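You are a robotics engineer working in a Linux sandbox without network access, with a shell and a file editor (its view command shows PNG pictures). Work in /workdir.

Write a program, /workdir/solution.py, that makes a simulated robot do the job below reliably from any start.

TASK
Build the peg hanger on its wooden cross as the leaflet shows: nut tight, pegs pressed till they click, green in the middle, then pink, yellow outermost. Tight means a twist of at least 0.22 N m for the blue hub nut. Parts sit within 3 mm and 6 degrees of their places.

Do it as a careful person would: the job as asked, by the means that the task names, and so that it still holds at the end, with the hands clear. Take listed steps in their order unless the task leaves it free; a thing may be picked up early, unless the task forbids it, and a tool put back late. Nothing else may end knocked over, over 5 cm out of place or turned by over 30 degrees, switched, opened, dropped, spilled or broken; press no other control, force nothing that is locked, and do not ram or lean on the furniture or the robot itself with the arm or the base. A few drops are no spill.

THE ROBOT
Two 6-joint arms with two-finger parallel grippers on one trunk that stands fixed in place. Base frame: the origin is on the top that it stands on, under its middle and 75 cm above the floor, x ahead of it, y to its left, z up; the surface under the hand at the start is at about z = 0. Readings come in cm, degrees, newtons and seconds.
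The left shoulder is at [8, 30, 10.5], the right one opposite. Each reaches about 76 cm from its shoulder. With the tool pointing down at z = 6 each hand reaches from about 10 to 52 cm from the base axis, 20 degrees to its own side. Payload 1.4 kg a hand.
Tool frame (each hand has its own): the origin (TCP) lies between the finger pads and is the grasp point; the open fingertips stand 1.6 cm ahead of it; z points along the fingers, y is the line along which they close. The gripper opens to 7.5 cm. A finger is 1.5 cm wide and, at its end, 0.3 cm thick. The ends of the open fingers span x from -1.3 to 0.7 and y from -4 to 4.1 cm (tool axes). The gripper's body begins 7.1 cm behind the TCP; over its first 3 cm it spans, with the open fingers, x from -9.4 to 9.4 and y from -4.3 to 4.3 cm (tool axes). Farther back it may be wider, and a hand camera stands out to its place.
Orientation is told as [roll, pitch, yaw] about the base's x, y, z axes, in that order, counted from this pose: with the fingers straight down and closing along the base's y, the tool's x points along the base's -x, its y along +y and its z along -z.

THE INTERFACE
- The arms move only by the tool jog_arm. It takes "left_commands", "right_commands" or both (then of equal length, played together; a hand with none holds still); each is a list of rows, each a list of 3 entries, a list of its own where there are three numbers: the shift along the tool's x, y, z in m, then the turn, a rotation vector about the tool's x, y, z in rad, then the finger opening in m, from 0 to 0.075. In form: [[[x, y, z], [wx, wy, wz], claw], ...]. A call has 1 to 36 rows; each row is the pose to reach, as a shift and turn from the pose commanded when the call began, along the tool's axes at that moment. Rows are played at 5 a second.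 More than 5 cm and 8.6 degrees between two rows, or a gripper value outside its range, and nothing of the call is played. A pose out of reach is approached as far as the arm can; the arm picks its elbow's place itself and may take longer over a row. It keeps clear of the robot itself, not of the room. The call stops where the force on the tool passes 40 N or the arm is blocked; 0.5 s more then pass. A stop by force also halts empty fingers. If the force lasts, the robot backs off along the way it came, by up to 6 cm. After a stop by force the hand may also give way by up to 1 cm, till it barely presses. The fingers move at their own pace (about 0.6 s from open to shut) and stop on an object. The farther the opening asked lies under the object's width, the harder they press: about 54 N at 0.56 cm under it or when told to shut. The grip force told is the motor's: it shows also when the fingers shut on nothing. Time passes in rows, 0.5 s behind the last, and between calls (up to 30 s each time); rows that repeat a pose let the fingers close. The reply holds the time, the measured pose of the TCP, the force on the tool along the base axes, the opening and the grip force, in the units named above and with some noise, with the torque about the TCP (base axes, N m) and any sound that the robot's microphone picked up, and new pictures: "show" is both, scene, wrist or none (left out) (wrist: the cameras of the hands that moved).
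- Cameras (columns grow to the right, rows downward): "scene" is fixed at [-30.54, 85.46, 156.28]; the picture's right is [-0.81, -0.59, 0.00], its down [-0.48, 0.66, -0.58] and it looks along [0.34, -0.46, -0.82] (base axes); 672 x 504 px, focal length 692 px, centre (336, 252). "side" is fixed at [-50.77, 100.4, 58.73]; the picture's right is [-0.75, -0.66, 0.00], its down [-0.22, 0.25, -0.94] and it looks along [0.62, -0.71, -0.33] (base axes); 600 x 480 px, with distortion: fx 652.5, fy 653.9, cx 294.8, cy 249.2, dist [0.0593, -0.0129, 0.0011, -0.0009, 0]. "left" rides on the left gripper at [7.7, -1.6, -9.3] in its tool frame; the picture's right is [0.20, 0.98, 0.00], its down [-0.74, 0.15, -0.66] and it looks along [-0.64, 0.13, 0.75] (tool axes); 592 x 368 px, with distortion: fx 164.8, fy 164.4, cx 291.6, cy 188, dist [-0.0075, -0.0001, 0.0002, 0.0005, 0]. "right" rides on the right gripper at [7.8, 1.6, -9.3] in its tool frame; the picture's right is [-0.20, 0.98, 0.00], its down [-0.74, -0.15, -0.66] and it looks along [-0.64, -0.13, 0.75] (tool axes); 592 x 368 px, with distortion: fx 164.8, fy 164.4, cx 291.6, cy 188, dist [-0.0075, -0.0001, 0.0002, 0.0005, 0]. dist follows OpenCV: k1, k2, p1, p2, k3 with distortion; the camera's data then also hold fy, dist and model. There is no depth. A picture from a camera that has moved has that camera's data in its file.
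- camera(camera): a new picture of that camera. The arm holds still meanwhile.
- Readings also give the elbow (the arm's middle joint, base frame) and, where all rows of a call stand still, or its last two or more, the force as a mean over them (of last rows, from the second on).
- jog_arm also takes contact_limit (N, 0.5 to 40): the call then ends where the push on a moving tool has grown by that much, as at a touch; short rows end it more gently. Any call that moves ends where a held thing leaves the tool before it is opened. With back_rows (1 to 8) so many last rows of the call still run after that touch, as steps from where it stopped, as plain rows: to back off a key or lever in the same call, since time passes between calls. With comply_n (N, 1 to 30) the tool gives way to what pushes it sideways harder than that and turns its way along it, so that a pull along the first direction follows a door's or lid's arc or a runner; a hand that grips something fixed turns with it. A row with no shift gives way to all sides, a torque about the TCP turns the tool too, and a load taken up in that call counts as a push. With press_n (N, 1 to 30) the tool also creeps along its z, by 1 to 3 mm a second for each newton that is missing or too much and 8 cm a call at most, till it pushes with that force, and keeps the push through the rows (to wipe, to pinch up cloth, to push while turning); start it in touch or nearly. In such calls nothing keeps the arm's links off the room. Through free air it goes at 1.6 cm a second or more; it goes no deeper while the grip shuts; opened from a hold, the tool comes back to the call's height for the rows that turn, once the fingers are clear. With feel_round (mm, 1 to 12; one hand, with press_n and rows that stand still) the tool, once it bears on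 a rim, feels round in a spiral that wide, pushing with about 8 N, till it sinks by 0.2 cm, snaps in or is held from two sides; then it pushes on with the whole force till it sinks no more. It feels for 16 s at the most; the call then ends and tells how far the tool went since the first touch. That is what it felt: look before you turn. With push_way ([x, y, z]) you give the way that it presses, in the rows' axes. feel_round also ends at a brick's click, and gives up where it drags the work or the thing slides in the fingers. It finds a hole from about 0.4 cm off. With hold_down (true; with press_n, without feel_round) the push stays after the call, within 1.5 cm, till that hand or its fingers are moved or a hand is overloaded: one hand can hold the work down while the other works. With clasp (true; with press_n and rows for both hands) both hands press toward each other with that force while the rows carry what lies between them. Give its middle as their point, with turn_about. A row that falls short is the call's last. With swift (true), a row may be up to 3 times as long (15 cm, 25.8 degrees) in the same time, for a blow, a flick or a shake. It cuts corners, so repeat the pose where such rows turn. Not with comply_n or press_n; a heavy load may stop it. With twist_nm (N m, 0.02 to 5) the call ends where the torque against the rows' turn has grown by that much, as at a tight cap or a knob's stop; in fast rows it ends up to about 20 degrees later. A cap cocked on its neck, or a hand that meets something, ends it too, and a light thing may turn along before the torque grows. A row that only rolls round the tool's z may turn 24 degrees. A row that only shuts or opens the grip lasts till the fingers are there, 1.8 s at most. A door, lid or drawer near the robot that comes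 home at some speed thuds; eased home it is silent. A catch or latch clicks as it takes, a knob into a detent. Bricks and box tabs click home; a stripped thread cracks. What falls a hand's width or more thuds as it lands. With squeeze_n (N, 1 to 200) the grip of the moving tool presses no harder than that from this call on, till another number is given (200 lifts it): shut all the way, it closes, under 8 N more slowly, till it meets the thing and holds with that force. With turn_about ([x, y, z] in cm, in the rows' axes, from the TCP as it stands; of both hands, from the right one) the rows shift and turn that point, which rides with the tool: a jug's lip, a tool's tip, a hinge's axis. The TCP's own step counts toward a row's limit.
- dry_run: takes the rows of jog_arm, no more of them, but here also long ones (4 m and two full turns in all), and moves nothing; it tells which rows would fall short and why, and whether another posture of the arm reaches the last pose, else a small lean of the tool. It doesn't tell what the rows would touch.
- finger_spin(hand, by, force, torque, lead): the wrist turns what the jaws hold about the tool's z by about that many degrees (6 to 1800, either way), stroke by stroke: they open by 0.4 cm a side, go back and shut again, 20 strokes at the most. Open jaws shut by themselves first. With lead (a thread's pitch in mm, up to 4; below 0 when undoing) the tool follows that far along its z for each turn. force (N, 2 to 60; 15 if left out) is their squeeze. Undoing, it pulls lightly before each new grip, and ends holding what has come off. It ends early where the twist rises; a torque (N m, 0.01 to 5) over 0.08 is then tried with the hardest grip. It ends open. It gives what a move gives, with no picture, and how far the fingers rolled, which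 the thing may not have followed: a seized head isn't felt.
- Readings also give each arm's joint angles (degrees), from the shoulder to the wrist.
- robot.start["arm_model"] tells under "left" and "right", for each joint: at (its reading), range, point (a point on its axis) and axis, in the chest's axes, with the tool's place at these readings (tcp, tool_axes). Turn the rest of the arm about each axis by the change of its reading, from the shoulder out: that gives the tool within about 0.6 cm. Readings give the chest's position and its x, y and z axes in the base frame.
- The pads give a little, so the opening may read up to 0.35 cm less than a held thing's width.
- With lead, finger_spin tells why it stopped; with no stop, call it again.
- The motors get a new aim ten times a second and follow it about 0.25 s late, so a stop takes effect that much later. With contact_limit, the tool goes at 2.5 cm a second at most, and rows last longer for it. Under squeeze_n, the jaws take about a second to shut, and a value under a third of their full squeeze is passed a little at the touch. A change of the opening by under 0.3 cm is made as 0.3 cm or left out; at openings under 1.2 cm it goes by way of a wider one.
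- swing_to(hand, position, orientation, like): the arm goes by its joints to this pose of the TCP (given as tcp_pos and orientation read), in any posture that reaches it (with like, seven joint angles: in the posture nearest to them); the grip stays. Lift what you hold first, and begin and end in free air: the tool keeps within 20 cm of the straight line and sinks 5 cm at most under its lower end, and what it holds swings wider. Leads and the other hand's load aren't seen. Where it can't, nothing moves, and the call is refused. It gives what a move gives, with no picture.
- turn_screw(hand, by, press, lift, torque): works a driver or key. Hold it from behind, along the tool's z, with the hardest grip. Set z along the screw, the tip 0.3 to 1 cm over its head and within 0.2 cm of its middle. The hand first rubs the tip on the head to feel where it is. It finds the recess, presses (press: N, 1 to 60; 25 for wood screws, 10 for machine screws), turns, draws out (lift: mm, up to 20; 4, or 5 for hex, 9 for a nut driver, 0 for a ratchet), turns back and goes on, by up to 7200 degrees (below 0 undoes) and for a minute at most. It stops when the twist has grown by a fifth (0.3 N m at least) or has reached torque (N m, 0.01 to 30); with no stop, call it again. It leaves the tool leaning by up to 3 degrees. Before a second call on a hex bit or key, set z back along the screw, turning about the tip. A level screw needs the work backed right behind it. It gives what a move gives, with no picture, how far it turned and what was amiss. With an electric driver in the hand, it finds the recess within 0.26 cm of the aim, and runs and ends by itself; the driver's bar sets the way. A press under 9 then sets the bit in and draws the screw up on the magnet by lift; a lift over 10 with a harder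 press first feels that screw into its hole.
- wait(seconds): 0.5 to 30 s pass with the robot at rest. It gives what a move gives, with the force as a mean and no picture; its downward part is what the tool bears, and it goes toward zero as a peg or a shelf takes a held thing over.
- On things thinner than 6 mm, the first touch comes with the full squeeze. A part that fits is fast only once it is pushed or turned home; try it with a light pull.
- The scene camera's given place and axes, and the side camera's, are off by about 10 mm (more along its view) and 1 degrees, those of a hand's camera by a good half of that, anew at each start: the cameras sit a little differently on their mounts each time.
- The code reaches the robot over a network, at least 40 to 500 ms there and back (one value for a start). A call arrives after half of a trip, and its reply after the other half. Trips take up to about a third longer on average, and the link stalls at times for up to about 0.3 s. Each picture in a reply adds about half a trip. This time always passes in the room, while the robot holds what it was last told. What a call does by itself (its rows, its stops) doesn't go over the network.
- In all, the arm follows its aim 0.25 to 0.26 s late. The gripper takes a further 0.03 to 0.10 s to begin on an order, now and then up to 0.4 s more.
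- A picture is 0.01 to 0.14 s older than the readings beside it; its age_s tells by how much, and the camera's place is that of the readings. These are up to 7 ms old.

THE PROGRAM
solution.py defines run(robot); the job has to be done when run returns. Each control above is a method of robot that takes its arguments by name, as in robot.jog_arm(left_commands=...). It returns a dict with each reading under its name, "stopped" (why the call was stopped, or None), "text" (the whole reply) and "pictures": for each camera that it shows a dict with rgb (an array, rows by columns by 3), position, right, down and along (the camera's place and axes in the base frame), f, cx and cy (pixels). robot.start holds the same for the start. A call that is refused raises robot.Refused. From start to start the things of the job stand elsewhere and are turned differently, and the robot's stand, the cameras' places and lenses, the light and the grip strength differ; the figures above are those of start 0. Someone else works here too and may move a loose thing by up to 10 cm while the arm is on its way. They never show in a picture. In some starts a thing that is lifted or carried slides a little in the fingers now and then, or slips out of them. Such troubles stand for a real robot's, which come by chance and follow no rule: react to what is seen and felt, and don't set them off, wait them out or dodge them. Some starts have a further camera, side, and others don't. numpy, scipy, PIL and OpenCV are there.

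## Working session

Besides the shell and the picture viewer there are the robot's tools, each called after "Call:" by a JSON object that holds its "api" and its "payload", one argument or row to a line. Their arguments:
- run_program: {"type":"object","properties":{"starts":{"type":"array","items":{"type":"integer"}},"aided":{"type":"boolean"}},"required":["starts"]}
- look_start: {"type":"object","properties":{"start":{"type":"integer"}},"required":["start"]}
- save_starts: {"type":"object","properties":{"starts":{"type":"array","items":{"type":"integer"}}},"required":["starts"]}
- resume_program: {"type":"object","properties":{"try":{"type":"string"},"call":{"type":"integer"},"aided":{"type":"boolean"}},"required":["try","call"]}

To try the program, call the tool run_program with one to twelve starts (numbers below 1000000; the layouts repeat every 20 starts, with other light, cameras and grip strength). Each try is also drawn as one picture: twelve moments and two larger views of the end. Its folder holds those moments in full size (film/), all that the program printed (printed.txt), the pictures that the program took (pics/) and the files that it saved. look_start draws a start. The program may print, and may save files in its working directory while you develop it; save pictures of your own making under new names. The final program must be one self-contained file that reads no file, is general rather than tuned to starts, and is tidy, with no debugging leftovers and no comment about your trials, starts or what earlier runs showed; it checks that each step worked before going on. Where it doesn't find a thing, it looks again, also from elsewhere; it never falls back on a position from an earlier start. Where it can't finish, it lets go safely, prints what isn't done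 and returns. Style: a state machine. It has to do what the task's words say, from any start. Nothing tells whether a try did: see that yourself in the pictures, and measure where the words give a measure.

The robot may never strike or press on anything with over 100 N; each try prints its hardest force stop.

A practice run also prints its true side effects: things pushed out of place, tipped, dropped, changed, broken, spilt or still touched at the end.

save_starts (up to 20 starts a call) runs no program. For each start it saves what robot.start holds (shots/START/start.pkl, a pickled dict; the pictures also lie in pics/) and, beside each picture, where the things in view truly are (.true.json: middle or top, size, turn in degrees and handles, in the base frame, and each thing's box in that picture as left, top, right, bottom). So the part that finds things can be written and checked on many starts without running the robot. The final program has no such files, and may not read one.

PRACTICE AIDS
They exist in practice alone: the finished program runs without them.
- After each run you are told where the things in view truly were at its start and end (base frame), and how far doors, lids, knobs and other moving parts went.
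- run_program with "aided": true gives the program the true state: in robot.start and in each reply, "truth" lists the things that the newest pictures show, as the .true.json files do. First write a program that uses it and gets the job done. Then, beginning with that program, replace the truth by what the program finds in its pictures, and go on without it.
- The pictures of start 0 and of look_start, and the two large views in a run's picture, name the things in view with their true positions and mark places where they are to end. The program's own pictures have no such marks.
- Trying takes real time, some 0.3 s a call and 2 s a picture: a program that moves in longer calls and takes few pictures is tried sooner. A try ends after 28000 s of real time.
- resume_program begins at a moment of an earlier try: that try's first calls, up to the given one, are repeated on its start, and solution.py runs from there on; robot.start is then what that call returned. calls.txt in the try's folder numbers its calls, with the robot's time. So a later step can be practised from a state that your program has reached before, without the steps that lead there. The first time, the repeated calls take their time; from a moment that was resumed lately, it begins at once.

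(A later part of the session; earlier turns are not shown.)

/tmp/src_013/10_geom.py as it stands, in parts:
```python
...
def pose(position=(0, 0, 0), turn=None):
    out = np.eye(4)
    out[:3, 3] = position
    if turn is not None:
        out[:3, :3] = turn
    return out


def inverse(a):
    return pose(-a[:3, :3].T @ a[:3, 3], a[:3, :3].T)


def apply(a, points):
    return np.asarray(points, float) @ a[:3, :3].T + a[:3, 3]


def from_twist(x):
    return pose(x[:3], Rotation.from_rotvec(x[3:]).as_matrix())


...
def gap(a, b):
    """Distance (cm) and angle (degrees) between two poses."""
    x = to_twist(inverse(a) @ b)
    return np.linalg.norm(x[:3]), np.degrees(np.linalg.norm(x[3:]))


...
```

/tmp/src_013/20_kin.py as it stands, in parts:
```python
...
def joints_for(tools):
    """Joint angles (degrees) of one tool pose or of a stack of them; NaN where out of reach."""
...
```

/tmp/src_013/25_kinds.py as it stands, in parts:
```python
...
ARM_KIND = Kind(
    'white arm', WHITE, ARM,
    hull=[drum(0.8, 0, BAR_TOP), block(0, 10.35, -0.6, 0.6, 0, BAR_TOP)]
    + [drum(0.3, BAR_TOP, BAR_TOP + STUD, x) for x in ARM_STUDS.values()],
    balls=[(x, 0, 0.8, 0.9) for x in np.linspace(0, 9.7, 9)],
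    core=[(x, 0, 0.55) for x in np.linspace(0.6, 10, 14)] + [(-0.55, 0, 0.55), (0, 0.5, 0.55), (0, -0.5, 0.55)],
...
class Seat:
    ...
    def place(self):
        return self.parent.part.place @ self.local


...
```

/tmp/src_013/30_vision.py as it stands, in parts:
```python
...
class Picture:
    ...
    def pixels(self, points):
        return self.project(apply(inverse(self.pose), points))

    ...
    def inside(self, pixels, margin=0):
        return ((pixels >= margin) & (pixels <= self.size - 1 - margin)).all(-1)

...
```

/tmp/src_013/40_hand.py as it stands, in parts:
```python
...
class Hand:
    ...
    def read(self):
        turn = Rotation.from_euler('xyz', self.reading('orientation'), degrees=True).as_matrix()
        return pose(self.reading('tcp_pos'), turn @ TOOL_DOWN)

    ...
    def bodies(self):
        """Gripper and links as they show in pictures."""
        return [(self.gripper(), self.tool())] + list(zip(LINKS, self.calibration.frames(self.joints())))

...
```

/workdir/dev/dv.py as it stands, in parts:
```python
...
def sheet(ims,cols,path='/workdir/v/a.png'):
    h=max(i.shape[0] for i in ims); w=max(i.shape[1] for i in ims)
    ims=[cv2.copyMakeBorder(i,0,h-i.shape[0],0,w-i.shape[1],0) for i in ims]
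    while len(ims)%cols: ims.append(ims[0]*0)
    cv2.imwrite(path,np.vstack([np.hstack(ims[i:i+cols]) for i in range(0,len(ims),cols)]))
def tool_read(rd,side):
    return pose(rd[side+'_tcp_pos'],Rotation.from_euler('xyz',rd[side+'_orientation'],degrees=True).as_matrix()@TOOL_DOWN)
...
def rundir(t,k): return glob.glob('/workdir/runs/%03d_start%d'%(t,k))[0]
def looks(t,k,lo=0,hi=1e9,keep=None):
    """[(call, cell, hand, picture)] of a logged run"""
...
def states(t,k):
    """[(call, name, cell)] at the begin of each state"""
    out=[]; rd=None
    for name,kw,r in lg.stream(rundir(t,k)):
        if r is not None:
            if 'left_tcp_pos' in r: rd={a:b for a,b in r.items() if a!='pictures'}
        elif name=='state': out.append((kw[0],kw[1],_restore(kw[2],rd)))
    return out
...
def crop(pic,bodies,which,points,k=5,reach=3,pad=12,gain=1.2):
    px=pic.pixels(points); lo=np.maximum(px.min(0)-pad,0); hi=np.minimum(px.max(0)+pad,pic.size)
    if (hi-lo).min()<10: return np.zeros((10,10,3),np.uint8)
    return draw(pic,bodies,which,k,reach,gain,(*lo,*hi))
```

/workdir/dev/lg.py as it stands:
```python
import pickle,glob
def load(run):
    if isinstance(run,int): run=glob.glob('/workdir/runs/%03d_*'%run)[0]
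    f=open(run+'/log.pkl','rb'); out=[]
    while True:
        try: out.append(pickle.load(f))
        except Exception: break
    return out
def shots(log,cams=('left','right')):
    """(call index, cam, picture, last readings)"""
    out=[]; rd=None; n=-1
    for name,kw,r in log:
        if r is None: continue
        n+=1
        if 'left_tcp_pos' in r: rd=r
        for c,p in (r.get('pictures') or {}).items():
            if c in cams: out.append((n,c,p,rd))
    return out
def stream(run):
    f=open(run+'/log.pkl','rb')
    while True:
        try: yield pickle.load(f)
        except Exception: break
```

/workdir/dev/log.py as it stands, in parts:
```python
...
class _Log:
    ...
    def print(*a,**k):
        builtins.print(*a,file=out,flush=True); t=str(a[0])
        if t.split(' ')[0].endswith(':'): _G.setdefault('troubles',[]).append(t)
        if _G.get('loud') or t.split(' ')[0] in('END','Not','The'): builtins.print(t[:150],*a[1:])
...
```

View /workdir/runs/013_start55/film.png

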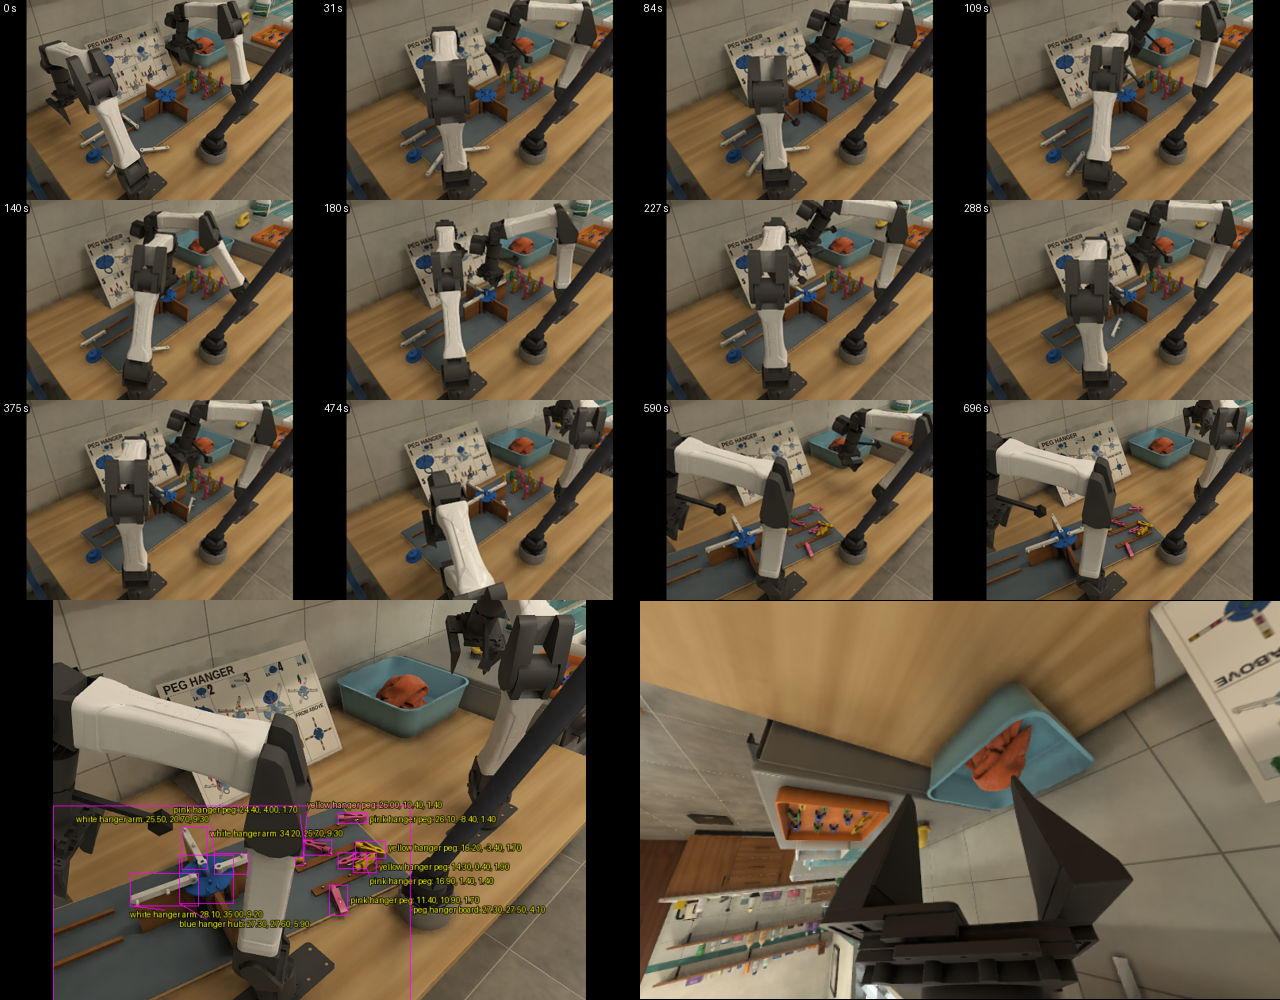

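```bash
cd /workdir && export OMP_NUM_THREADS=1 && cat dev/t16.py; python dev/t16.py 13 55 157 165 | cut -c1-400; grep -n "white" runs/013_start55/trace.txt | sed -n 1,200p | grep -v "sight\|FETCH n\|ALIGN\|seat \[" | cut -c1-170
```

```text
"""t16.py TRY START LO HI: calls with joints"""
exec(open('/workdir/dev/dv.py').read())
t,k,lo,hi=map(int,sys.argv[1:5]); n=-1
for name,kw,r in lg.stream(rundir(t,k)):
    if r is None: continue
    n+=1
    if n==0: sh={s:pose(r['chest position'],np.array(r['chest axes']).T)@pose((*r['arm_model'][s]['point'][0][:2],0)) for s in('left','right')}
    if lo<=n<=hi:
        print(n,{a:len(b) if 'commands' in a else b for a,b in kw.items()},r['time'])
        for s in('left','right'):
            if s+'_commands' in kw and np.abs(np.array([x[0]+x[1] for x in kw[s+'_commands']])).max()>0: print('    ',s,r[s+'_tcp_pos'],r[s+'_joint angles'],joints_for(inverse(sh[s])@tool_read(r,s)).round(1),'F',r[s+'_contact_force'],r[s+'_width'])
        for l in r['text'].split('\n'):
            if 'reach' in l or 'stopp' in l or 'heard' in l: print('     ',l[:420])
    if n>hi: break
157 {'show': 'wrist', 'left_commands': 21} 457.5
     left [32.4, 25.67, 14.64] [18.3, 1.3, 0.0, 98.4, 79.6, 90.3, -68.5] [-18.3   1.2  98.6  79.5   0.3  68.5] F [-0.9, -0.2, -0.4] 7.46
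158 {'show': 'wrist', 'left_commands': 13} 461.2
     left [14.34, 25.75, 15.23] [28.7, -58.0, 0.0, 129.0, 78.2, 90.4, -2.4] [-28.7 -58.  129.   78.2   0.4   2.4] F [-0.9, -0.9, 0.2] 7.46
159 {'show': 'none', 'right_commands': 10} 473.7
     right [25.69, -46.7, 25.03] [-40.2, -9.7, 0.0, 84.7, 80.0, 90.0, -0.2] [-40.2  -9.7  84.7  80.    0.   -0.2] F [0.6, -0.2, -1.0] 7.46
160 {'show': 'wrist', 'left_commands': 21} 478.6
     left [22.22, -7.53, 9.53] [69.4, 29.5, 0.0, 73.2, 67.3, 105.4, 35.3] [-69.4  29.6  73.2  67.4  15.4 -35.3] F [-0.2, 8.6, 13.8] 3.33
161 {'show': 'none', 'right_commands': 2} 479.8
     right [25.73, -46.61, 25.12] [-40.1, -9.9, 0.0, 84.7, 80.0, 90.0, -0.1] [-40.   -9.9  84.7  80.   -0.   -0.1] F [0.6, -1.1, 0.3] 7.46
162 {'show': 'wrist', 'left_commands': 6} 481.7
     left [22.1, -7.79, 9.31] [70.1, 32.2, 0.0, 69.8, 70.2, 106.6, 36.0] [-70.1  32.1  70.   70.1  16.6 -36. ] F [2.2, 9.9, 26.8] 3.4
163 {'show': 'none', 'left_commands': 5} 483.5
     left [22.23, -7.73, 9.55] [69.2, 32.7, 0.0, 68.3, 71.6, 104.7, 35.9] [-69.1  32.7  68.3  71.6  14.7 -35.9] F [2.5, 12.1, 10.2] 3.37
164 {'show': 'none', 'left_commands': 19} 488.1
     left [25.87, 41.3, 10.39] [-34.3, -10.9, 0.0, 118.6, 60.5, 85.0, 6.1] [ 34.5 -10.9 118.6  60.5  -5.   -6. ] F [0.0, -0.5, 0.0] 3.27
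      heard: thud, thud
165 {'show': 'none', 'right_commands': 2} 489.2
     right [25.65, -46.47, 25.13] [-39.9, -10.3, 0.0, 85.0, 80.0, 90.0, -0.1] [-39.9 -10.3  85.   80.   -0.1  -0.1] F [0.1, -1.0, 1.6] 7.46
4:      white arm [-14.56  20.22   1.62] y-121.6 t9.5 | off [0.04 0.02 0.02] y-122.0 t10 
5:      white arm [ 3.15 18.    2.76] y-0.0 t0.8 | off [-0.05 -0.    0.06] y0.0 t0 
6:      white arm [ 5.39 33.59  1.46] y-88.4 t90.3 | off [-0.01 -0.01  0.06] y-88.0 t90 
7:      white arm [-10.03  34.5    1.86] y112.4 t0.2 | off [-0.03  0.    0.06] y112.0 t0 
20:    measure 12 white arm sup 0.00/0 [-14.56  20.22   1.62] y-121.6 t9.5 | off [0.04 0.02 0.02] y-122.0 t10
57:FETCH: the fingers did not shut squarely on the white arm
64:      white arm [ 5.55 33.73  1.49] y-89.5 t88.4 | off [0.05 0.03 0.09] y-90.0 t90 
70:SET_DOWN n=96 t=253 cpu=82 left white arm cost 36.0 DETOUR grasp [2.4  1.45 0.55] lean 4/20 open 3.3 end [-8.72 16.01  1.92]
78:      white arm [-6.87 11.62  1.54] y-59.9 t90.4 | off [0.03 0.02 0.14] y-60.0 t90 
82:SET_DOWN n=121 t=328 cpu=98 right white arm cost 33.8 DETOUR grasp [6.2  1.44 0.55] lean 4/20 open 3.3 end [-8.72 -4.99  1.92]
89:      white arm [-6.89 -9.44  1.55] y-60.3 t89.7 | off [ 0.01 -0.04  0.15] y-60.0 t90 
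93:SET_DOWN n=143 t=409 cpu=121 right white arm cost 35.0 DETOUR grasp [6.45 1.15 0.55] lean 2/20 open 3.3 end [-10.49  -3.39   1.92]
100:      white arm [-6.78 -6.16  1.53] y-29.4 t90.6 | off [0.02 0.04 0.13] y-29.0 t90 
128:      white arm [-6.78 -6.16  1.53] y-29.4 t90.6 | off [ -2.28 -32.86  -7.77] y-104.0 t0 
132:FETCH: the white arm is no longer where it was
164:CHOOSE: no white arm is to be seen
167:Not done: a white arm is not on; a blue nut is not on; a green peg is not on; a pink peg is not on; a pink peg is not on; a pink peg is not on; a pink peg is not on; 
182:END t=696 calls=216 cpu=171 rss=277 setbacks=12.9 {'FETCH: the fingers did not shut squarely on the white arm': 1, 'FETCH: the left hand has fallen short': 1, 'FETCH:
```

```bash
cd /workdir && grep -v "push\|sight\|peg\|seat \[\|hub\|nut" runs/013_start44/trace.txt | cut -c1-200 | tail -n +12
```

```text
ALIGN n=19 t=93 cpu=55 left white arm cost 0.8 seat grasp [3.16 0.   1.56] lean 12/12 open 3.3 end [ 2.4  -0.03  8.31]
PRESS n=22 t=98 cpu=55 
CHOOSE n=30 t=112 cpu=58 
FETCH n=30 t=112 cpu=59 right white arm cost 3.3 seat grasp [2.75 0.   1.55] lean 32/32 open 3.4 end [0.   2.37 8.31]
    shut 37 1.1 55.1
CARRY n=39 t=131 cpu=60 
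ALIGN n=41 t=140 cpu=62 right white arm cost 1.2 seat grasp [2.66 0.03 1.58] lean 32/32 open 3.3 end [0.05 2.39 8.31]
PRESS n=44 t=144 cpu=62 
CHOOSE n=52 t=158 cpu=65 
FETCH n=52 t=158 cpu=65 left white arm cost 2.3 seat grasp [3.1  0.   2.02] lean 16/16 open 3.4 end [ 0.02 -2.4   8.31]
    shut 58 1.1 54.9
CARRY n=60 t=172 cpu=66 
ALIGN n=63 t=190 cpu=72 left white arm cost 0.8 seat grasp [ 3.26 -0.    1.8 ] lean 16/17 open 3.3 end [ 0.05 -2.36  8.3 ]
PRESS n=67 t=197 cpu=73 
CHOOSE n=75 t=211 cpu=75 
FETCH n=75 t=211 cpu=84 left white arm cost 11.4 DETOUR grasp [ 4.5   0.   -0.85] lean 39/39 open 2.4 end [  7.83 -14.82   2.8 ]
CHOOSE n=76 t=225 cpu=85 
FETCH n=76 t=225 cpu=87 right white arm cost 40.0 DETOUR grasp [ 1.72 -1.28  0.55] lean 34/37 open 3.3 end [-6.48  4.67  1.92]
FETCH: the other arm is in the way of the right hand
RECOVER n=78 t=234 cpu=87 
SURVEY n=78 t=234 cpu=87 
    measure 83 white arm sup 0.49/69 [-15.65  32.14   0.96] y94.0 t103.8 | off [-0.15  0.04  0.26] y92.0 t90
      white arm [-15.37  31.98   0.74] y92.2 t105.3 | off [ 0.13 -0.12  0.04] y92.0 t90 
CHOOSE n=83 t=260 cpu=90 
FETCH n=83 t=260 cpu=92 right white arm cost 44.5 DETOUR grasp [ 1.72 -1.28  0.55] lean 34/37 open 3.3 end [-6.48  4.67  1.92]
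FETCH: the other arm is in the way of the right hand
RECOVER n=85 t=269 cpu=92 
SURVEY n=85 t=269 cpu=92 
      white arm [-15.68  32.13   0.94] y93.9 t103.5 | off [-0.18  0.03  0.24] y92.0 t90 
CHOOSE n=90 t=291 cpu=95 
FETCH n=90 t=291 cpu=97 right white arm cost 40.3 DETOUR grasp [ 5.46 -1.11  0.55] lean 43/47 open 3.3 end [-8.72  4.99  1.92]
FETCH: the other arm is in the way of the right hand
RECOVER n=92 t=302 cpu=97 
SURVEY n=92 t=302 cpu=97 
      white arm [-15.71  32.15   0.92] y93.8 t102.4 | off [-0.21  0.05  0.22] y92.0 t90 
CHOOSE n=97 t=324 cpu=99 
FETCH n=97 t=324 cpu=101 left white arm cost 41.3 DETOUR grasp [ 7.6  -1.4   0.55] lean 20/23 open 3.3 end [-8.72  4.99  1.92]
    ! 99 None None OUT OF REACH
CHOOSE n=99 t=335 cpu=102 
FETCH n=99 t=335 cpu=106 left white arm cost 37.6 DETOUR grasp [ 7.31 -1.15  0.55] lean 9/21 open 2.3 end [-8.72  4.99  1.92]
    ! 100 None None OUT OF REACH
    ! 101 None None OUT OF REACH
    ! 102 None None OUT OF REACH
FETCH: the fingers do not get over the white arm
RECOVER n=102 t=345 cpu=107 
SURVEY n=103 t=346 cpu=107 
      white arm [-15.62  32.12   0.85] y93.1 t87.8 | off [-0.12  0.02  0.15] y92.0 t90 
CHOOSE n=108 t=369 cpu=110 
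FETCH n=108 t=369 cpu=114 left white arm cost 40.2 DETOUR grasp [ 7.6  -1.4   0.55] lean 13/23 open 2.3 end [-8.72  4.99  1.92]
    shut 113 0.99 55.3
SET_DOWN n=115 t=391 cpu=115 left white arm cost 40.2 DETOUR grasp [ 7.6  -1.4   0.55] lean 14/23 open 2.3 end [-8.72  4.99  1.92]
SURVEY n=122 t=410 cpu=117 
      white arm [-6.14  8.85  1.52] y-118.2 t90.6 | off [ 0.76 -0.55  0.12] y60.0 t90 
CHOOSE n=130 t=438 cpu=127 
FETCH n=130 t=438 cpu=131 right white arm cost 35.1 DETOUR grasp [ 6.7  -1.42  0.55] lean 16/25 open 3.3 end [ -2.99 -13.72   1.92]
CHOOSE n=131 t=453 cpu=132 
FETCH n=131 t=453 cpu=135 left white arm cost 34.7 DETOUR grasp [ 6.53 -1.14  0.55] lean 5/20 open 3.3 end [ -4.39 -12.49   1.92]
    shut 137 0.99 55.3
SET_DOWN n=139 t=475 cpu=136 left white arm cost 34.7 DETOUR grasp [ 6.53 -1.14  0.55] lean 5/20 open 3.3 end [ -4.39 -12.49   1.92]
SURVEY n=146 t=495 cpu=139 
      white arm [-7.32 -8.73  1.55] y120.0 t89.6 | off [-0.02 -0.03  0.15] y120.0 t90 
CHOOSE n=155 t=531 cpu=153 
FETCH n=155 t=531 cpu=157 left white arm cost 34.4 DETOUR grasp [ 7.5  -1.42  0.55] lean 17/25 open 3.3 end [ -4.39 -12.49   1.92]
    shut 160 0.99 55.4
SET_DOWN n=162 t=560 cpu=159 left white arm cost 34.4 DETOUR grasp [ 7.5  -1.42  0.55] lean 17/25 open 3.3 end [ -4.39 -12.49   1.92]
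SURVEY n=169 t=580 cpu=163 
      white arm [-7.36 -8.74  1.55] y120.7 t89.8 | off [ 0.04 -0.04  0.15] y121.0 t90 
CHOOSE n=178 t=613 cpu=174 
FETCH n=178 t=613 cpu=178 left white arm cost 34.4 DETOUR grasp [ 7.5  -1.42  0.55] lean 17/25 open 3.3 end [ -4.39 -12.49   1.92]
    shut 183 0.99 54.6
SET_DOWN n=185 t=641 cpu=180 left white arm cost 34.4 DETOUR grasp [ 7.5  -1.42  0.55] lean 17/25 open 3.3 end [ -4.39 -12.49   1.92]
SURVEY n=192 t=661 cpu=184 
      white arm [-6.89 -8.53  1.9 ] y-60.1 t1.6 | off [0.41 0.17 0.5 ] y120.0 t90 
CHOOSE n=201 t=693 cpu=194 
FETCH n=201 t=693 cpu=195 right white arm cost 1.7 seat grasp [ 3.5  -0.    2.05] lean 6/8 open 3.4 end [-2.42  0.01  8.33]
CHOOSE n=203 t=712 cpu=196 
FETCH n=203 t=712 cpu=199 left white arm cost 34.3 DETOUR grasp [ 7.5  -1.42  0.55] lean 17/25 open 3.3 end [ -4.39 -12.49   1.92]
    shut 211 0.99 54.9
SET_DOWN n=213 t=738 cpu=201 left white arm cost 34.3 DETOUR grasp [ 7.5  -1.42  0.55] lean 17/25 open 3.3 end [ -4.39 -12.49   1.92]
SURVEY n=220 t=758 cpu=205 
      white arm [-7.36 -8.73  1.55] y120.5 t89.8 | off [ 0.04 -0.03  0.15] y120.0 t90 
CHOOSE n=229 t=790 cpu=215 
FETCH n=229 t=790 cpu=218 left white arm cost 34.4 DETOUR grasp [ 7.5  -1.42  0.55] lean 17/25 open 3.3 end [ -4.39 -12.49   1.92]
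    shut 234 0.99 55.0
SET_DOWN n=236 t=817 cpu=220 left white arm cost 34.4 DETOUR grasp [ 7.5  -1.42  0.55] lean 17/25 open 3.3 end [ -4.39 -12.49   1.92]
SURVEY n=243 t=837 cpu=224 
      white arm [-7.36 -8.73  1.55] y120.4 t89.8 | off [ 0.04 -0.03  0.15] y121.0 t90 
CHOOSE n=252 t=869 cpu=233 
FETCH n=252 t=869 cpu=236 left white arm cost 34.4 DETOUR grasp [ 7.5  -1.42  0.55] lean 17/25 open 3.3 end [ -4.39 -12.49   1.92]
    shut 257 0.99 54.7
SET_DOWN n=259 t=896 cpu=238 left white arm cost 34.4 DETOUR grasp [ 7.5  -1.42  0.55] lean 17/25 open 3.3 end [ -4.39 -12.49   1.92]
    grip changed [-0.21  0.02 -0.15] [ 0.7 -0.2  0.2]
FINISH n=266 t=915 cpu=242 
RECOVER n=266 t=915 cpu=242 
END t=926 calls=268 cpu=242 rss=281 setbacks=8.1 {'FETCH: the other arm is in the way of the right hand': 3, 'FETCH: the fingers do not get over the white arm': 1}
```

```bash
cd /workdir && for k in 58 56 51 49 42 43 57; do echo "== $k"; grep -B5 -A0 "^[A-Z_]*:" runs/013_start$k/trace.txt | grep -v "^      \|push" | cut -c1-190; done
```

```text
== 58
    sight 97 [ 0.06 -0.03  0.03] [ 0.4 -1.2 -0.1] [-0.08 -7.25  9.42] y-90.1 t1.3 | off [-0.08  0.05  0.12] y-90.0 t1 F [1.5, -0.4, 1.6]
CHOOSE n=101 t=255 cpu=84 
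FETCH n=101 t=255 cpu=84 left white arm cost 2.4 seat grasp [4.1  0.   1.51] lean 20/40 open 3.4 end [-2.44 -0.07  8.29]
FETCH: the white arm is no longer where it was
== 56
    sight 149 [-0.    0.02  0.03] [ 0.2 -0.3 -0.1] [-0.05  0.1  12.  ] y-40.1 t0.4 | off [ 0.05  0.   -0.  ] y75.0 t0 F [0.9, -0.3, 0.0]
CHOOSE n=152 t=361 cpu=125 
SCREW n=152 t=361 cpu=125 
    shut 157 3.3 16.0
    ! 158 None None OUT OF REACH
SCREW: the arms have come too near each other
--
CHOOSE n=339 t=745 cpu=163 
FETCH n=339 t=745 cpu=164 right pink peg cost 2.8 seat grasp [ 0.56 -0.    3.89] lean 35/36 open 3.5 end [0.16 6.9  9.44]
    measure 342 pink peg sup 0.50/32 [ -0.56 -25.13   4.49] y-86.6 t0.7 | off [-0.06 -0.13 -0.01] y-90.0 t0
FETCH: the pink peg is not between the fingers
== 51
CHOOSE n=294 t=760 cpu=144 
FETCH n=294 t=760 cpu=148 left pink peg cost 2.0 seat grasp [-0.53  0.    4.  ] lean 24/24 open 3.5 end [ 6.8  -0.33  9.43]
    measure 296 yellow peg sup 0.14/7 [ -0.47 -31.05   4.51] y90.2 t0.2 | off [ 0.03 -0.05  0.01] y-90.0 t0
FETCH: the fingers do not get down to the pink peg
--
CHOOSE n=309 t=816 cpu=153 
FETCH n=309 t=816 cpu=156 right pink peg cost 3.1 seat grasp [-0.56  0.    3.89] lean 36/36 open 3.5 end [ 6.8  -0.36  9.43]
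    measure 312 pink peg sup 0.33/6 [ -0.53 -25.03   4.58] y94.3 t0.5 | off [-0.03 -0.03  0.08] y-90.0 t0
FETCH: the pink peg is not between the fingers
--
CHOOSE n=340 t=916 cpu=172 
FETCH n=340 t=916 cpu=174 right pink peg cost 2.8 seat grasp [ 0.56 -0.    3.89] lean 35/36 open 3.5 end [0.21 6.87 9.43]
    measure 341 yellow peg sup 0.00/0 [ -0.55 -31.05   4.55] y91.0 t1.1 | off [-0.05 -0.05  0.05] y-90.0 t0
    measure 343 pink peg sup 0.55/11 [ -7.49 -19.07   4.45] y-89.7 t0.1 | off [ 0.01 -0.07 -0.05] y-90.0 t0
FETCH: the pink peg is not between the fingers
== 49
    sight 72 [0.05 0.06 0.02] [0.1 0.1 0.3] [ 0.04 -7.08  9.33] y-89.7 t0.2 | off [-0.06  0.02  0.03] y-90.0 t2 F [0.7, -0.9, 1.7]
CHOOSE n=76 t=200 cpu=74 
FETCH n=76 t=200 cpu=79 left white arm cost 7.8 DETOUR grasp [3.5  0.   2.05] lean 18/0 open 1.8 end [-7.   -4.67  0.76]
CHOOSE n=77 t=211 cpu=80 
FETCH n=77 t=211 cpu=82 left white arm cost 6.4 seat grasp [3.99 0.   1.93] lean 20/20 open 2.4 end [-2.44  0.12  8.33]
FETCH: the fingers do not get down to the white arm
--
CHOOSE n=89 t=243 cpu=86 
FETCH n=89 t=243 cpu=88 left white arm cost 7.3 seat grasp [6.4 0.  2. ] lean 12/12 open 2.4 end [-2.42  0.11  8.33]
FETCH: the fingers do not get down to the white arm
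--
CHOOSE n=247 t=612 cpu=126 
FETCH n=247 t=612 cpu=126 left green peg cost 2.0 seat grasp [-0.51  0.    4.04] lean 21/20 open 3.5 end [-0.    0.09 11.48]
FETCH: the fingers do not get over the green peg
== 42
    ! 358 snap None 
CHOOSE n=362 t=950 cpu=160 
FETCH n=362 t=950 cpu=163 left yellow peg cost 3.1 seat grasp [-0.55  0.    3.93] lean 32/32 open 3.5 end [ 0.09 11.8   9.35]
FETCH: the fingers do not get over the yellow peg
== 43
    ! 241 snap None 
    ! 245 None None OUT OF REACH
PRESS: the arms have come too near each other
== 57
    sight 274 [-0.04 -0.01  0.2 ] [ 0.2  0.9 -0.2] [ 0.02 -0.   14.71] y-90.2 t1.0 | off [ 0.12 -0.    0.01] y-90.0 t1 F [-1.3, -1.3, -0.6]
    ! 275 snap None 
    ! 279 None None OUT OF REACH
PRESS: the arms have come too near each other
--
CHOOSE n=311 t=693 cpu=128 
FETCH n=311 t=693 cpu=130 right pink peg cost 2.9 seat grasp [-0.56  0.    3.89] lean 36/36 open 3.5 end [0.22 6.76 9.43]
CHOOSE n=312 t=697 cpu=130 
FETCH n=312 t=697 cpu=132 right pink peg cost 3.0 seat grasp [-0.56  0.    3.89] lean 36/36 open 3.5 end [0.22 6.76 9.43]
    measure 315 pink peg sup 0.00/0 [ -0.52 -25.11   4.53] y93.9 t0.7 | off [-0.02 -0.11  0.03] y-90.0 t0
FETCH: the pink peg is not between the fingers
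```

```bash
cd /workdir && export OMP_NUM_THREADS=1 && cat > dev/t51.py <<'E'
"""t51.py TRY STARTS: commanded minus read pose along a run"""
exec(open('/workdir/dev/dv.py').read())
t=int(sys.argv[1])
for k in map(int,sys.argv[2:]):
    n=-1; C={}; D=[]; state=''
    for name,kw,r in lg.stream(rundir(t,k)):
        if r is None:
            if name=='state': state=kw[1]
            continue
        n+=1
        for s in('left','right'):
            R=tool_read(r,s)
            if n==0: C[s]=R; continue
            rows=kw.get(s+'_commands')
            if not rows: continue
            x=np.r_[np.array(rows[-1][0])*100,rows[-1][1]]; C[s]=C[s]@from_twist(x)
            if not np.abs(x).max(): continue
            d=C[s][:3,3]-R[:3,3]; a=gap(C[s],R)[1]
            ev=('OOR ' if 'out of reach' in r['text'] else '')+('GUARD ' if 'meet the other' in r['text'] else '')+(r['stopped'] or '')[:20]
            D.append((np.linalg.norm(d),a,state))
            if ev or (np.linalg.norm(d)>2 and state!='press'): print(k,n,s,state,d,'%.1f'%a,ev,r[s+'_contact_force'])
            if r['stopped'] or 'GUARD' in ev: C[s]=R
    for st in sorted({d[2] for d in D}):
        a=np.array([d[:2] for d in D if d[2]==st]); print('   ',st,len(a),np.percentile(a,[50,90,100],axis=0).T.round(1).tolist())
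E
python dev/t51.py 13 59 | head -60;  python dev/t51.py 13 55 | head -30
```

```text
59 197 left screw [-0.11  0.26  0.3 ] 62.6 stopped in row 14 (l [0.8, 0.0, 0.0]
    align 52 [[0.3, 0.4, 0.6], [0.6, 0.9, 1.2]]
    carry 36 [[0.3, 0.5, 0.8], [0.5, 0.7, 1.3]]
    fetch 92 [[0.3, 0.5, 0.8], [0.5, 0.9, 1.1]]
    locate 3 [[0.2, 0.3, 0.3], [0.5, 0.5, 0.5]]
    press 100 [[0.3, 5.9, 10.1], [0.5, 11.7, 21.4]]
    recover 3 [[0.2, 0.3, 0.3], [0.3, 0.9, 1.0]]
    screw 53 [[0.2, 0.5, 1.4], [0.6, 1.2, 62.6]]
    survey 23 [[0.2, 0.4, 0.5], [0.5, 0.8, 0.9]]
    tighten 13 [[0.3, 0.4, 0.4], [2.1, 4.8, 5.9]]
55 98 right set_down [-2.12  0.93 -1.19] 3.9 OOR GUARD  [0.7, -0.5, -0.4]
55 160 left fetch [-1.51 -3.72 -3.32] 6.5  [-0.2, 8.6, 13.8]
55 162 left fetch [-3.01 -7.4  -5.94] 15.0  [2.2, 9.9, 26.8]
55 163 left recover [-2.52 -6.61 -2.33] 13.8  [2.5, 12.1, 10.2]
    align 11 [[0.2, 0.3, 0.3], [0.5, 0.7, 0.8]]
    carry 7 [[0.2, 0.3, 0.4], [0.3, 0.6, 0.8]]
    fetch 50 [[0.2, 0.6, 10.0], [0.5, 0.8, 15.0]]
    locate 3 [[0.1, 0.2, 0.2], [0.4, 0.5, 0.6]]
    press 18 [[0.1, 1.9, 2.7], [0.5, 3.5, 4.5]]
    recover 5 [[0.4, 4.6, 7.4], [0.6, 8.5, 13.8]]
    set_down 19 [[0.3, 0.4, 2.6], [0.5, 0.7, 3.9]]
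    survey 86 [[0.2, 0.4, 0.5], [0.5, 0.7, 1.3]]
```

```bash
cd /workdir && export OMP_NUM_THREADS=1 && cat > dev/t52.py <<'E'
"""t52.py (TRY START LO HI)...: per call: asked shift, lag of the reading behind the command, force"""
exec(open('/workdir/dev/dv.py').read())
for t,k,lo,hi in zip(*[iter(map(int,sys.argv[1:]))]*4):
    n=-1; C={}; print('==',t,k)
    for name,kw,r in lg.stream(rundir(t,k)):
        if r is None:
            if name=='state' and lo<=n<=hi: print('  ',kw[1])
            continue
        n+=1
        if n==0: sh={s:pose(r['chest position'],np.array(r['chest axes']).T)@pose((*r['arm_model'][s]['point'][0][:2],0)) for s in('left','right')}
        for s in('left','right'):
            R=tool_read(r,s)
            if n==0: C[s]=R; continue
            rows=kw.get(s+'_commands')
            if not rows: continue
            x=np.r_[np.array(rows[-1][0])*100,rows[-1][1]]; old=C[s]; C[s]=C[s]@from_twist(x)
            if not np.abs(x).max(): continue
            ev=('OOR ' if 'out of reach' in r['text'] else '')+('GUARD ' if 'meet the other' in r['text'] else '')+(r['stopped'] or '')[:20]
            if lo<=n<=hi: print(n,s[0],len(rows),'ask',C[s][:3,3]-old[:3,3],'at',R[:3,3].round(1),'lag',C[s][:3,3]-R[:3,3],'%.1f'%gap(C[s],R)[1],'F',r[s+'_contact_force'],joints_for(inverse(sh[s])@R).round(0),ev)
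            if r['stopped'] or 'GUARD' in ev: C[s]=R
        if n>hi: break
E
python dev/t52.py 13 49 247 253 13 42 362 368 13 51 294 301 13 49 77 83 13 49 89 94 13 44 98 104 | tr -s ' '; python dev/t16.py 13 44 99 101 | cut -c1-330
```

```text
== 13 49
247 l 11 ask [-12.16 0.15 0.7 ] at [19.9 21.3 20.3] lag [ 0.08 0.06 -0.03] 0.7 F [0.1, 0.0, 1.6] [-17. -43. 118. 71. -9. -20.] 
 choose
 fetch
248 l 15 ask [ 15.57 -34.03 -7.25] at [ 35.8 -12.6 13. ] lag [-0.29 -0.03 -0. ] 1.0 F [-1.9, 2.4, -1.1] [-54. 45. 42. 67. -12. 32.] 
249 l 2 ask [-0.27 -0.15 -1.57] at [ 35.7 -12.7 11.8] lag [-0.39 -0.07 -0.35] 1.0 F [2.0, -2.9, 1.5] [-54. 47. 41. 68. -14. 36.] 
250 l 1 ask [-0.1 -0.05 -0.35] at [ 35.4 -12.7 10.6] lag [-0.21 -0.14 0.42] 0.9 F [1.6, -2.9, 1.8] [-54. 47. 43. 67. -14. 36.] 
 recover
251 l 5 ask [-0.06 0.14 4.06] at [ 35.5 -12.8 15.3] lag [-0.41 0.04 -0.14] 0.9 F [-5.2, 5.8, -2.6] [-54. 49. 30. 76. -14. 36.] 
 survey
252 l 21 ask [-9.09 59.28 10.34] at [26. 46.3 25.5] lag [0.03 0.23 0. ] 0.5 F [-0.2, -1.0, -1.2] [39. -9. 83. 81. 0. 0.] 
253 r 21 ask [ 6.86 52.87 -5.82] at [32.2 6. 19.4] lag [ 0.11 0.43 -0.17] 1.0 F [-0.5, -1.0, -0.6] [ 58. 21. 67. 62. -2. -34.] 
== 13 42
362 l 4 ask [-0.07 -0.02 4.12] at [41.4 4.2 18.7] lag [0.18 0.08 0.07] 0.3 F [-2.0, 2.2, -1.9] [-39. 26. 59. 72. 18. -36.] 
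 choose
 fetch
363 r 14 ask [-25.3 -34.37 8.4 ] at [ 26.2 -46.5 24.9] lag [-0.26 -0.17 0.28] 0.8 F [0.5, 0.5, 0.2] [-39. -9. 85. 79. 0. -0.] 
364 l 17 ask [ -4.96 -18.75 -7.07] at [ 36.6 -14.4 11.8] lag [ 0.05 -0.09 -0.03] 0.3 F [-0.6, 1.4, -1.3] [-52. 50. 37. 66. -19. 31.] 
365 l 2 ask [-0.24 -0.16 -1.43] at [ 36.3 -14.8 10.6] lag [ 0.1 0.15 -0.31] 0.6 F [0.1, -0.4, 0.3] [-52. 52. 37. 67. -23. 38.] 
366 l 1 ask [ 0.04 0.24 -0.28] at [ 36.1 -14.5 9.9] lag [0.32 0.09 0.16] 0.3 F [2.3, -2.3, -0.1] [-52. 52. 37. 67. -23. 38.] 
 recover
367 l 5 ask [-0.01 0.1 3.94] at [ 36.4 -14.4 13.2] lag [0.1 0.1 0.75] 0.8 F [-2.2, 2.4, -2.0] [-51. 50. 34. 69. -23. 39.] 
 survey
368 l 23 ask [-10.86 61.02 11.09] at [25.8 46.7 25. ] lag [-0.26 -0.04 0.09] 0.4 F [2.6, 1.1, 3.5] [41. -9. 85. 80. -1. 1.] 
== 13 51
294 r 4 ask [0.07 0.04 3.84] at [35.2 3.7 21. ] lag [ 0.03 0.47 -0.23] 0.5 F [-1.9, -1.7, -2.9] [ 45. 33. 43. 82. 20. -43.] 
 choose
 fetch
295 r 21 ask [ -9.15 -50.26 4.25] at [ 26. -46.4 25.1] lag [ 0.08 0.27 -0.15] 0.4 F [-0.3, 0.2, 0.7] [-39. -10. 84. 80. 0. -0.] 
296 l 21 ask [ 0.96 -31.41 -3.02] at [ 28. -13.7 10.8] lag [-0.09 -0.21 0.47] 0.5 F [0.7, -0.3, -0.4] [-62. 41. 54. 65. -12. 27.] 
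297 l 1 ask [-0.24 -0.33 -0.53] at [ 27.8 -14.1 10.7] lag [-0.2 -0.18 0.04] 0.4 F [1.2, -1.7, 1.7] [-62. 40. 54. 64. -12. 26.] 
298 l 1 ask [-0.11 0.04 -0.43] at [ 27.6 -14. 10.2] lag [-0.14 -0.19 0.14] 0.2 F [0.0, -1.5, 0.4] [-62. 40. 55. 63. -12. 26.] 
299 l 9 ask [ 0.04 -0.08 -4.65] at [ 27.7 -14.2 5.9] lag [-0.19 -0.06 -0.21] 0.2 F [1.2, -0.8, 1.0] [-62. 40. 66. 53. -12. 26.] 
300 l 1 ask [-0.05 0.17 -0.42] at [ 27.5 -14.2 5.4] lag [-0.01 0.1 -0.18] 0.2 F [2.5, -4.4, 2.2] [-62. 40. 67. 52. -13. 26.] 
301 l 1 ask [0.18 0.16 0.03] at [ 27.7 -14. 4.9] lag [-0. 0.02 0.34] 0.5 F [1.3, -1.8, 0.9] [-62. 40. 68. 51. -13. 26.] 
 recover
== 13 49
77 l 20 ask [ 0.05 46.63 -7.91] at [29.4 52.7 5.9] lag [-0.17 -0.05 -0.1 ] 0.4 F [1.2, -0.4, -0.2] [ 32. 6. 116. 42. 15. 38.] 
 choose
 fetch
78 l 7 ask [-0.13 0.27 -0.9 ] at [29.3 53.1 5.4] lag [-0.15 -0.11 -0.43] 0.4 F [-0.9, -0.3, 1.2] [34. 30. 87. 72. 12. 35.] 
79 l 1 ask [-0.12 -0.17 -1.43] at [29.1 52.8 3.8] lag [-0.13 -0.06 -0.33] 0.5 F [-1.0, 0.7, 0.7] [34. 30. 90. 70. 12. 36.] 
80 l 6 ask [ 0.03 0.08 -2.44] at [29.2 52.9 2.1] lag [-0.12 -0.02 -1.04] 0.8 F [1.8, 1.1, 5.5] [34. 31. 93. 65. 12. 37.] 
81 l 1 ask [-0. 0.01 -0.82] at [29.2 53. 2. ] lag [-0.15 -0.1 -1.8 ] 1.0 F [2.9, -1.0, 9.4] [34. 31. 93. 65. 13. 36.] 
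82 l 1 ask [-0.03 -0.09 -0.75] at [29.3 53. 2. ] lag [-0.25 -0.19 -2.46] 1.5 F [3.7, 0.0, 12.5] [34. 31. 94. 64. 13. 36.] 
 recover
83 l 6 ask [0.05 0.05 4.01] at [29. 52.9 3.4] lag [ 0.08 -0.06 0.1 ] 0.5 F [0.1, -0.3, -0.7] [34. 31. 91. 69. 13. 36.] 
 survey
== 13 49
89 l 13 ask [ 5.79 -0.41 4.14] at [37.8 20.9 24.8] lag [ 0.02 -0.11 0. ] 0.5 F [-0.7, 1.5, -0.8] [-23. 2. 76. 80. 1. 67.] 
 choose
 fetch
90 l 15 ask [ -5.86 32.17 -18.95] at [32.1 53.1 6. ] lag [-0.06 -0.07 -0.21] 0.5 F [0.4, -0.3, 0.9] [34. 27. 87. 68. 8. 37.] 
91 l 2 ask [-0.38 -0.22 -1.87] at [31.8 52.8 4.2] lag [-0.13 -0.01 -0.28] 0.6 F [-2.9, -1.5, 0.2] [34. 28. 90. 65. 7. 37.] 
92 l 6 ask [-0.07 0.06 -2.54] at [31.7 53. 2.3] lag [-0.13 -0.11 -0.93] 0.7 F [2.3, 1.1, 5.4] [34. 29. 93. 61. 7. 37.] 
93 l 1 ask [ 0.06 -0.09 -0.58] at [31.8 52.8 2.3] lag [-0.22 -0.08 -1.52] 1.1 F [5.2, 1.3, 7.9] [33. 28. 95. 59. 8. 37.] 
94 l 1 ask [-0.1 0.02 -0.59] at [31.7 53. 2.3] lag [-0.19 -0.21 -2.04] 1.6 F [4.2, 0.2, 10.1] [34. 28. 95. 59. 8. 37.] 
 recover
== 13 44
98 l 22 ask [-17.38 30.66 -7.72] at [20.7 37.6 11.2] lag [-0.06 -0.01 -0.1 ] 0.8 F [0.7, 0.7, -0.3] [ 37. -12. 119. 75. -11. 4.] 
99 l 11 ask [-6.39 -3.41 -5.46] at [14.7 35. 6.7] lag [-0.44 -0.79 -1.1 ] 10.6 F [0.2, 1.0, 0.4] [ 66. -24. 141. 72. -16. -18.] OOR 
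 choose
 fetch
100 l 5 ask [ 0.33 -1.17 -1.53] at [14.7 34.9 6.6] lag [-0.15 -1.88 -2.52] 22.6 F [0.7, 0.7, 0.6] [ 65. -24. 142. 71. -16. -18.] OOR 
101 l 4 ask [-0.21 -1.1 -2.7 ] at [14.8 34.5 6. ] lag [-0.42 -2.61 -4.63] 33.7 F [0.3, 2.2, -0.6] [ 62. -25. 143. 70. -14. -24.] OOR 
102 l 3 ask [-0.54 -0.71 -2.05] at [14.8 34.5 6. ] lag [-0.99 -3.3 -6.69] 45.1 F [-0.2, 0.5, -0.2] [ 62. -25. 143. 70. -14. -25.] OOR 
 recover
103 l 5 ask [2.3 0.06 3.28] at [14.9 34.5 9.7] lag [ 1.23 -3.26 -7.15] 44.9 F [0.2, -1.3, -1.4] [ 62. -27. 135. 80. -14. -25.] 
 survey
104 r 14 ask [ 5.98 39.01 -5.25] at [31.9 -7.5 20.2] lag [-0.05 -0.01 -0.18] 0.4 F [0.4, -1.2, 0.6] [41. -6. 97. 54. -0. 2.] 
99 {'show': 'wrist', 'left_commands': 11} 335.3
     left [14.67, 34.95, 6.7] [-65.6, -24.1, 0.0, 141.2, 71.8, 74.1, 17.9] [ 65.7 -24.1 141.2  71.8 -15.9 -17.9] F [0.2, 1.0, 0.4] 3.31
      left hand out of reach, approached as far as the arm can: row 8 (row 8: the arm would meet the robot's body; short by 0.4 cm and 3.0 degrees)
100 {'show': 'wrist', 'left_commands': 5} 341.3
     left [14.72, 34.87, 6.59] [-65.4, -24.2, 0.0, 141.5, 71.5, 74.1, 18.6] [ 65.4 -24.3 141.5  71.5 -15.9 -18.5] F [0.7, 0.7, 0.6] 2.32
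      left hand out of reach, approached as far as the arm can: row 1 (row 1: the arm would meet the robot's body; short by 0.6 cm and 5.0 degrees)
101 {'show': 'none', 'left_commands': 4} 343.5
     left [14.77, 34.51, 6.0] [-62.2, -25.4, 0.0, 142.8, 70.4, 76.5, 24.6] [ 62.2 -25.3 142.9  70.3 -13.5 -24.5] F [0.3, 2.2, -0.6] 2.32
      left hand out of reach, approached as far as the arm can: row 2 (row 2: the arm would meet the robot's body; short by 0.7 cm and 4.0 degrees)
```

```bash
cd /workdir && export OMP_NUM_THREADS=1 && grep "white" runs/013_start58/trace.txt | grep -v "sight\|ALIGN\|seat \[" | cut -c1-170 | head -20; cat > dev/t53.py <<'E'
"""t53.py TRY: parts that changed place between truths while no hand was near"""
exec(open('/workdir/dev/dv.py').read())
for t in sys.argv[1:]:
  for d in sorted(glob.glob('/workdir/runs/%03d_start*'%int(t))):
    if not os.path.exists(d+'/log.pkl'): continue
    known=[]; n=-1; near=[]
    for name,kw,r in lg.stream(d):
        if r is None: continue
        n+=1
        if 'left_tcp_pos' in r: near+=[r[s+'_tcp_pos'] for s in('left','right') if r[s+'_width']<4.9 and (r[s+'_gripper_force']>5 and r[s+'_width']>.5)]
        for x in r.get('truth') or []:
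            if not any(w in x['name'] for w in('hanger arm','hub nut','hanger peg','board')) or 'centre' not in x: continue
            c=np.array(x['centre'])
            if any(np.linalg.norm(c-k)<1 and nm==x['name'] for nm,k,_ in known): continue
            first=sum(nm==x['name'] for nm,k,_ in known)<(1 if any(w in x['name'] for w in('nut','green','board')) else 4)
            if not first and not any(np.linalg.norm(c-p)<8 for p in near): print(d[-14:],n,x['name'],c,x['yaw'],x['tilt'])
            known.append((x['name'],c,n))
E
python dev/t53.py 12 13 | grep -v start55 | head -30
```

```text
      white arm [ 5.08 18.62  2.48] y129.5 t11.0 | off [-0.02  0.02  0.08] y130.0 t10 
      white arm [-10.81  34.56   1.83] y99.8 t0.9 | off [-0.01 -0.04  0.03] y100.0 t0 
      white arm [-0.26 40.07  1.5 ] y-120.1 t5.0 | off [0.04 0.07 0.1 ] y-120.0 t5 
      white arm [18.03 19.22  5.41] y5.7 t60.1 | off [12.93  0.62  3.01] y130.0 t10 
FETCH n=11 t=54 cpu=55 right white arm cost 4.2 seat grasp [2.62 0.   1.45] lean 34/40 open 3.4 end [ 2.43 -0.01  8.31]
    measure 13 white arm sup 0.33/143 [18.05 19.27  5.48] y5.7 t60.1 | off [12.95  0.67  3.08] y130.0 t10
FETCH n=45 t=145 cpu=67 left white arm cost 0.7 seat grasp [ 3.53 -0.    1.74] lean 2/4 open 3.4 end [0.   2.39 8.28]
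FETCH n=79 t=207 cpu=77 left white arm cost 2.5 seat grasp [3.1  0.   2.02] lean 16/16 open 3.4 end [ 0.07 -2.47  8.28]
FETCH n=101 t=255 cpu=84 left white arm cost 2.4 seat grasp [4.1  0.   1.51] lean 20/40 open 3.4 end [-2.44 -0.07  8.29]
FETCH: the white arm is no longer where it was
      white arm [ 9.06 37.39  1.63] y142.1 t8.2 | off [ 0.06 -0.01  0.03] y142.0 t9 
FETCH n=110 t=293 cpu=96 left white arm cost 0.9 seat grasp [ 3.45 -0.    1.75] lean 8/0 open 3.4 end [-2.39 -0.08  8.3 ]
END t=1177 calls=519 cpu=228 rss=276 setbacks=2.5 {'FETCH: the white arm is no longer where it was': 1}
ns/012_start35 334 yellow hanger peg [ 33.  -25.9   2. ] -72.0 90
ns/012_start38 65 white hanger arm [34.6 17.4  7. ] 130.0 22
ns/012_start38 66 white hanger arm [36.1 18.6  2.2] 129.0 81
```

```bash
cd /workdir && export OMP_NUM_THREADS=1 && cat > /tmp/d.py <<'E'
exec(open('/workdir/dev/dv.py').read())
cell=[s[2] for s in states(13,58) if s[1]=='choose'][0]
part=[p for p in cell.parts if p.kind is ARM_KIND and p.place[2,2]<.7][0]; print(part.place, apply(part.place,[(0,0,0),(10,0,0)]))
ims=[]
for n,c,h,p in looks(13,58,3,13):
    B=cell.bodies()+p.hands; i=[k for k,b in enumerate(B) if b[1] is part.place]
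    px=p.pixels(apply(part.place,ARM_KIND.core))
    if p.inside(px).mean()>.8: ims.append(crop(p,B,i,apply(part.place,ARM_KIND.core),3,3,40))
sheet(ims[:8],4)
E
python /tmp/d.py
```

```text
[[ 0.5   0.03 -0.86 16.52]
 [ 0.05  1.    0.06 18.92]
 [ 0.86 -0.07  0.5   0.81]
 [ 0.    0.    0.    1.  ]] [[16.52 18.92  0.81]
 [21.53 19.42  9.45]]
```

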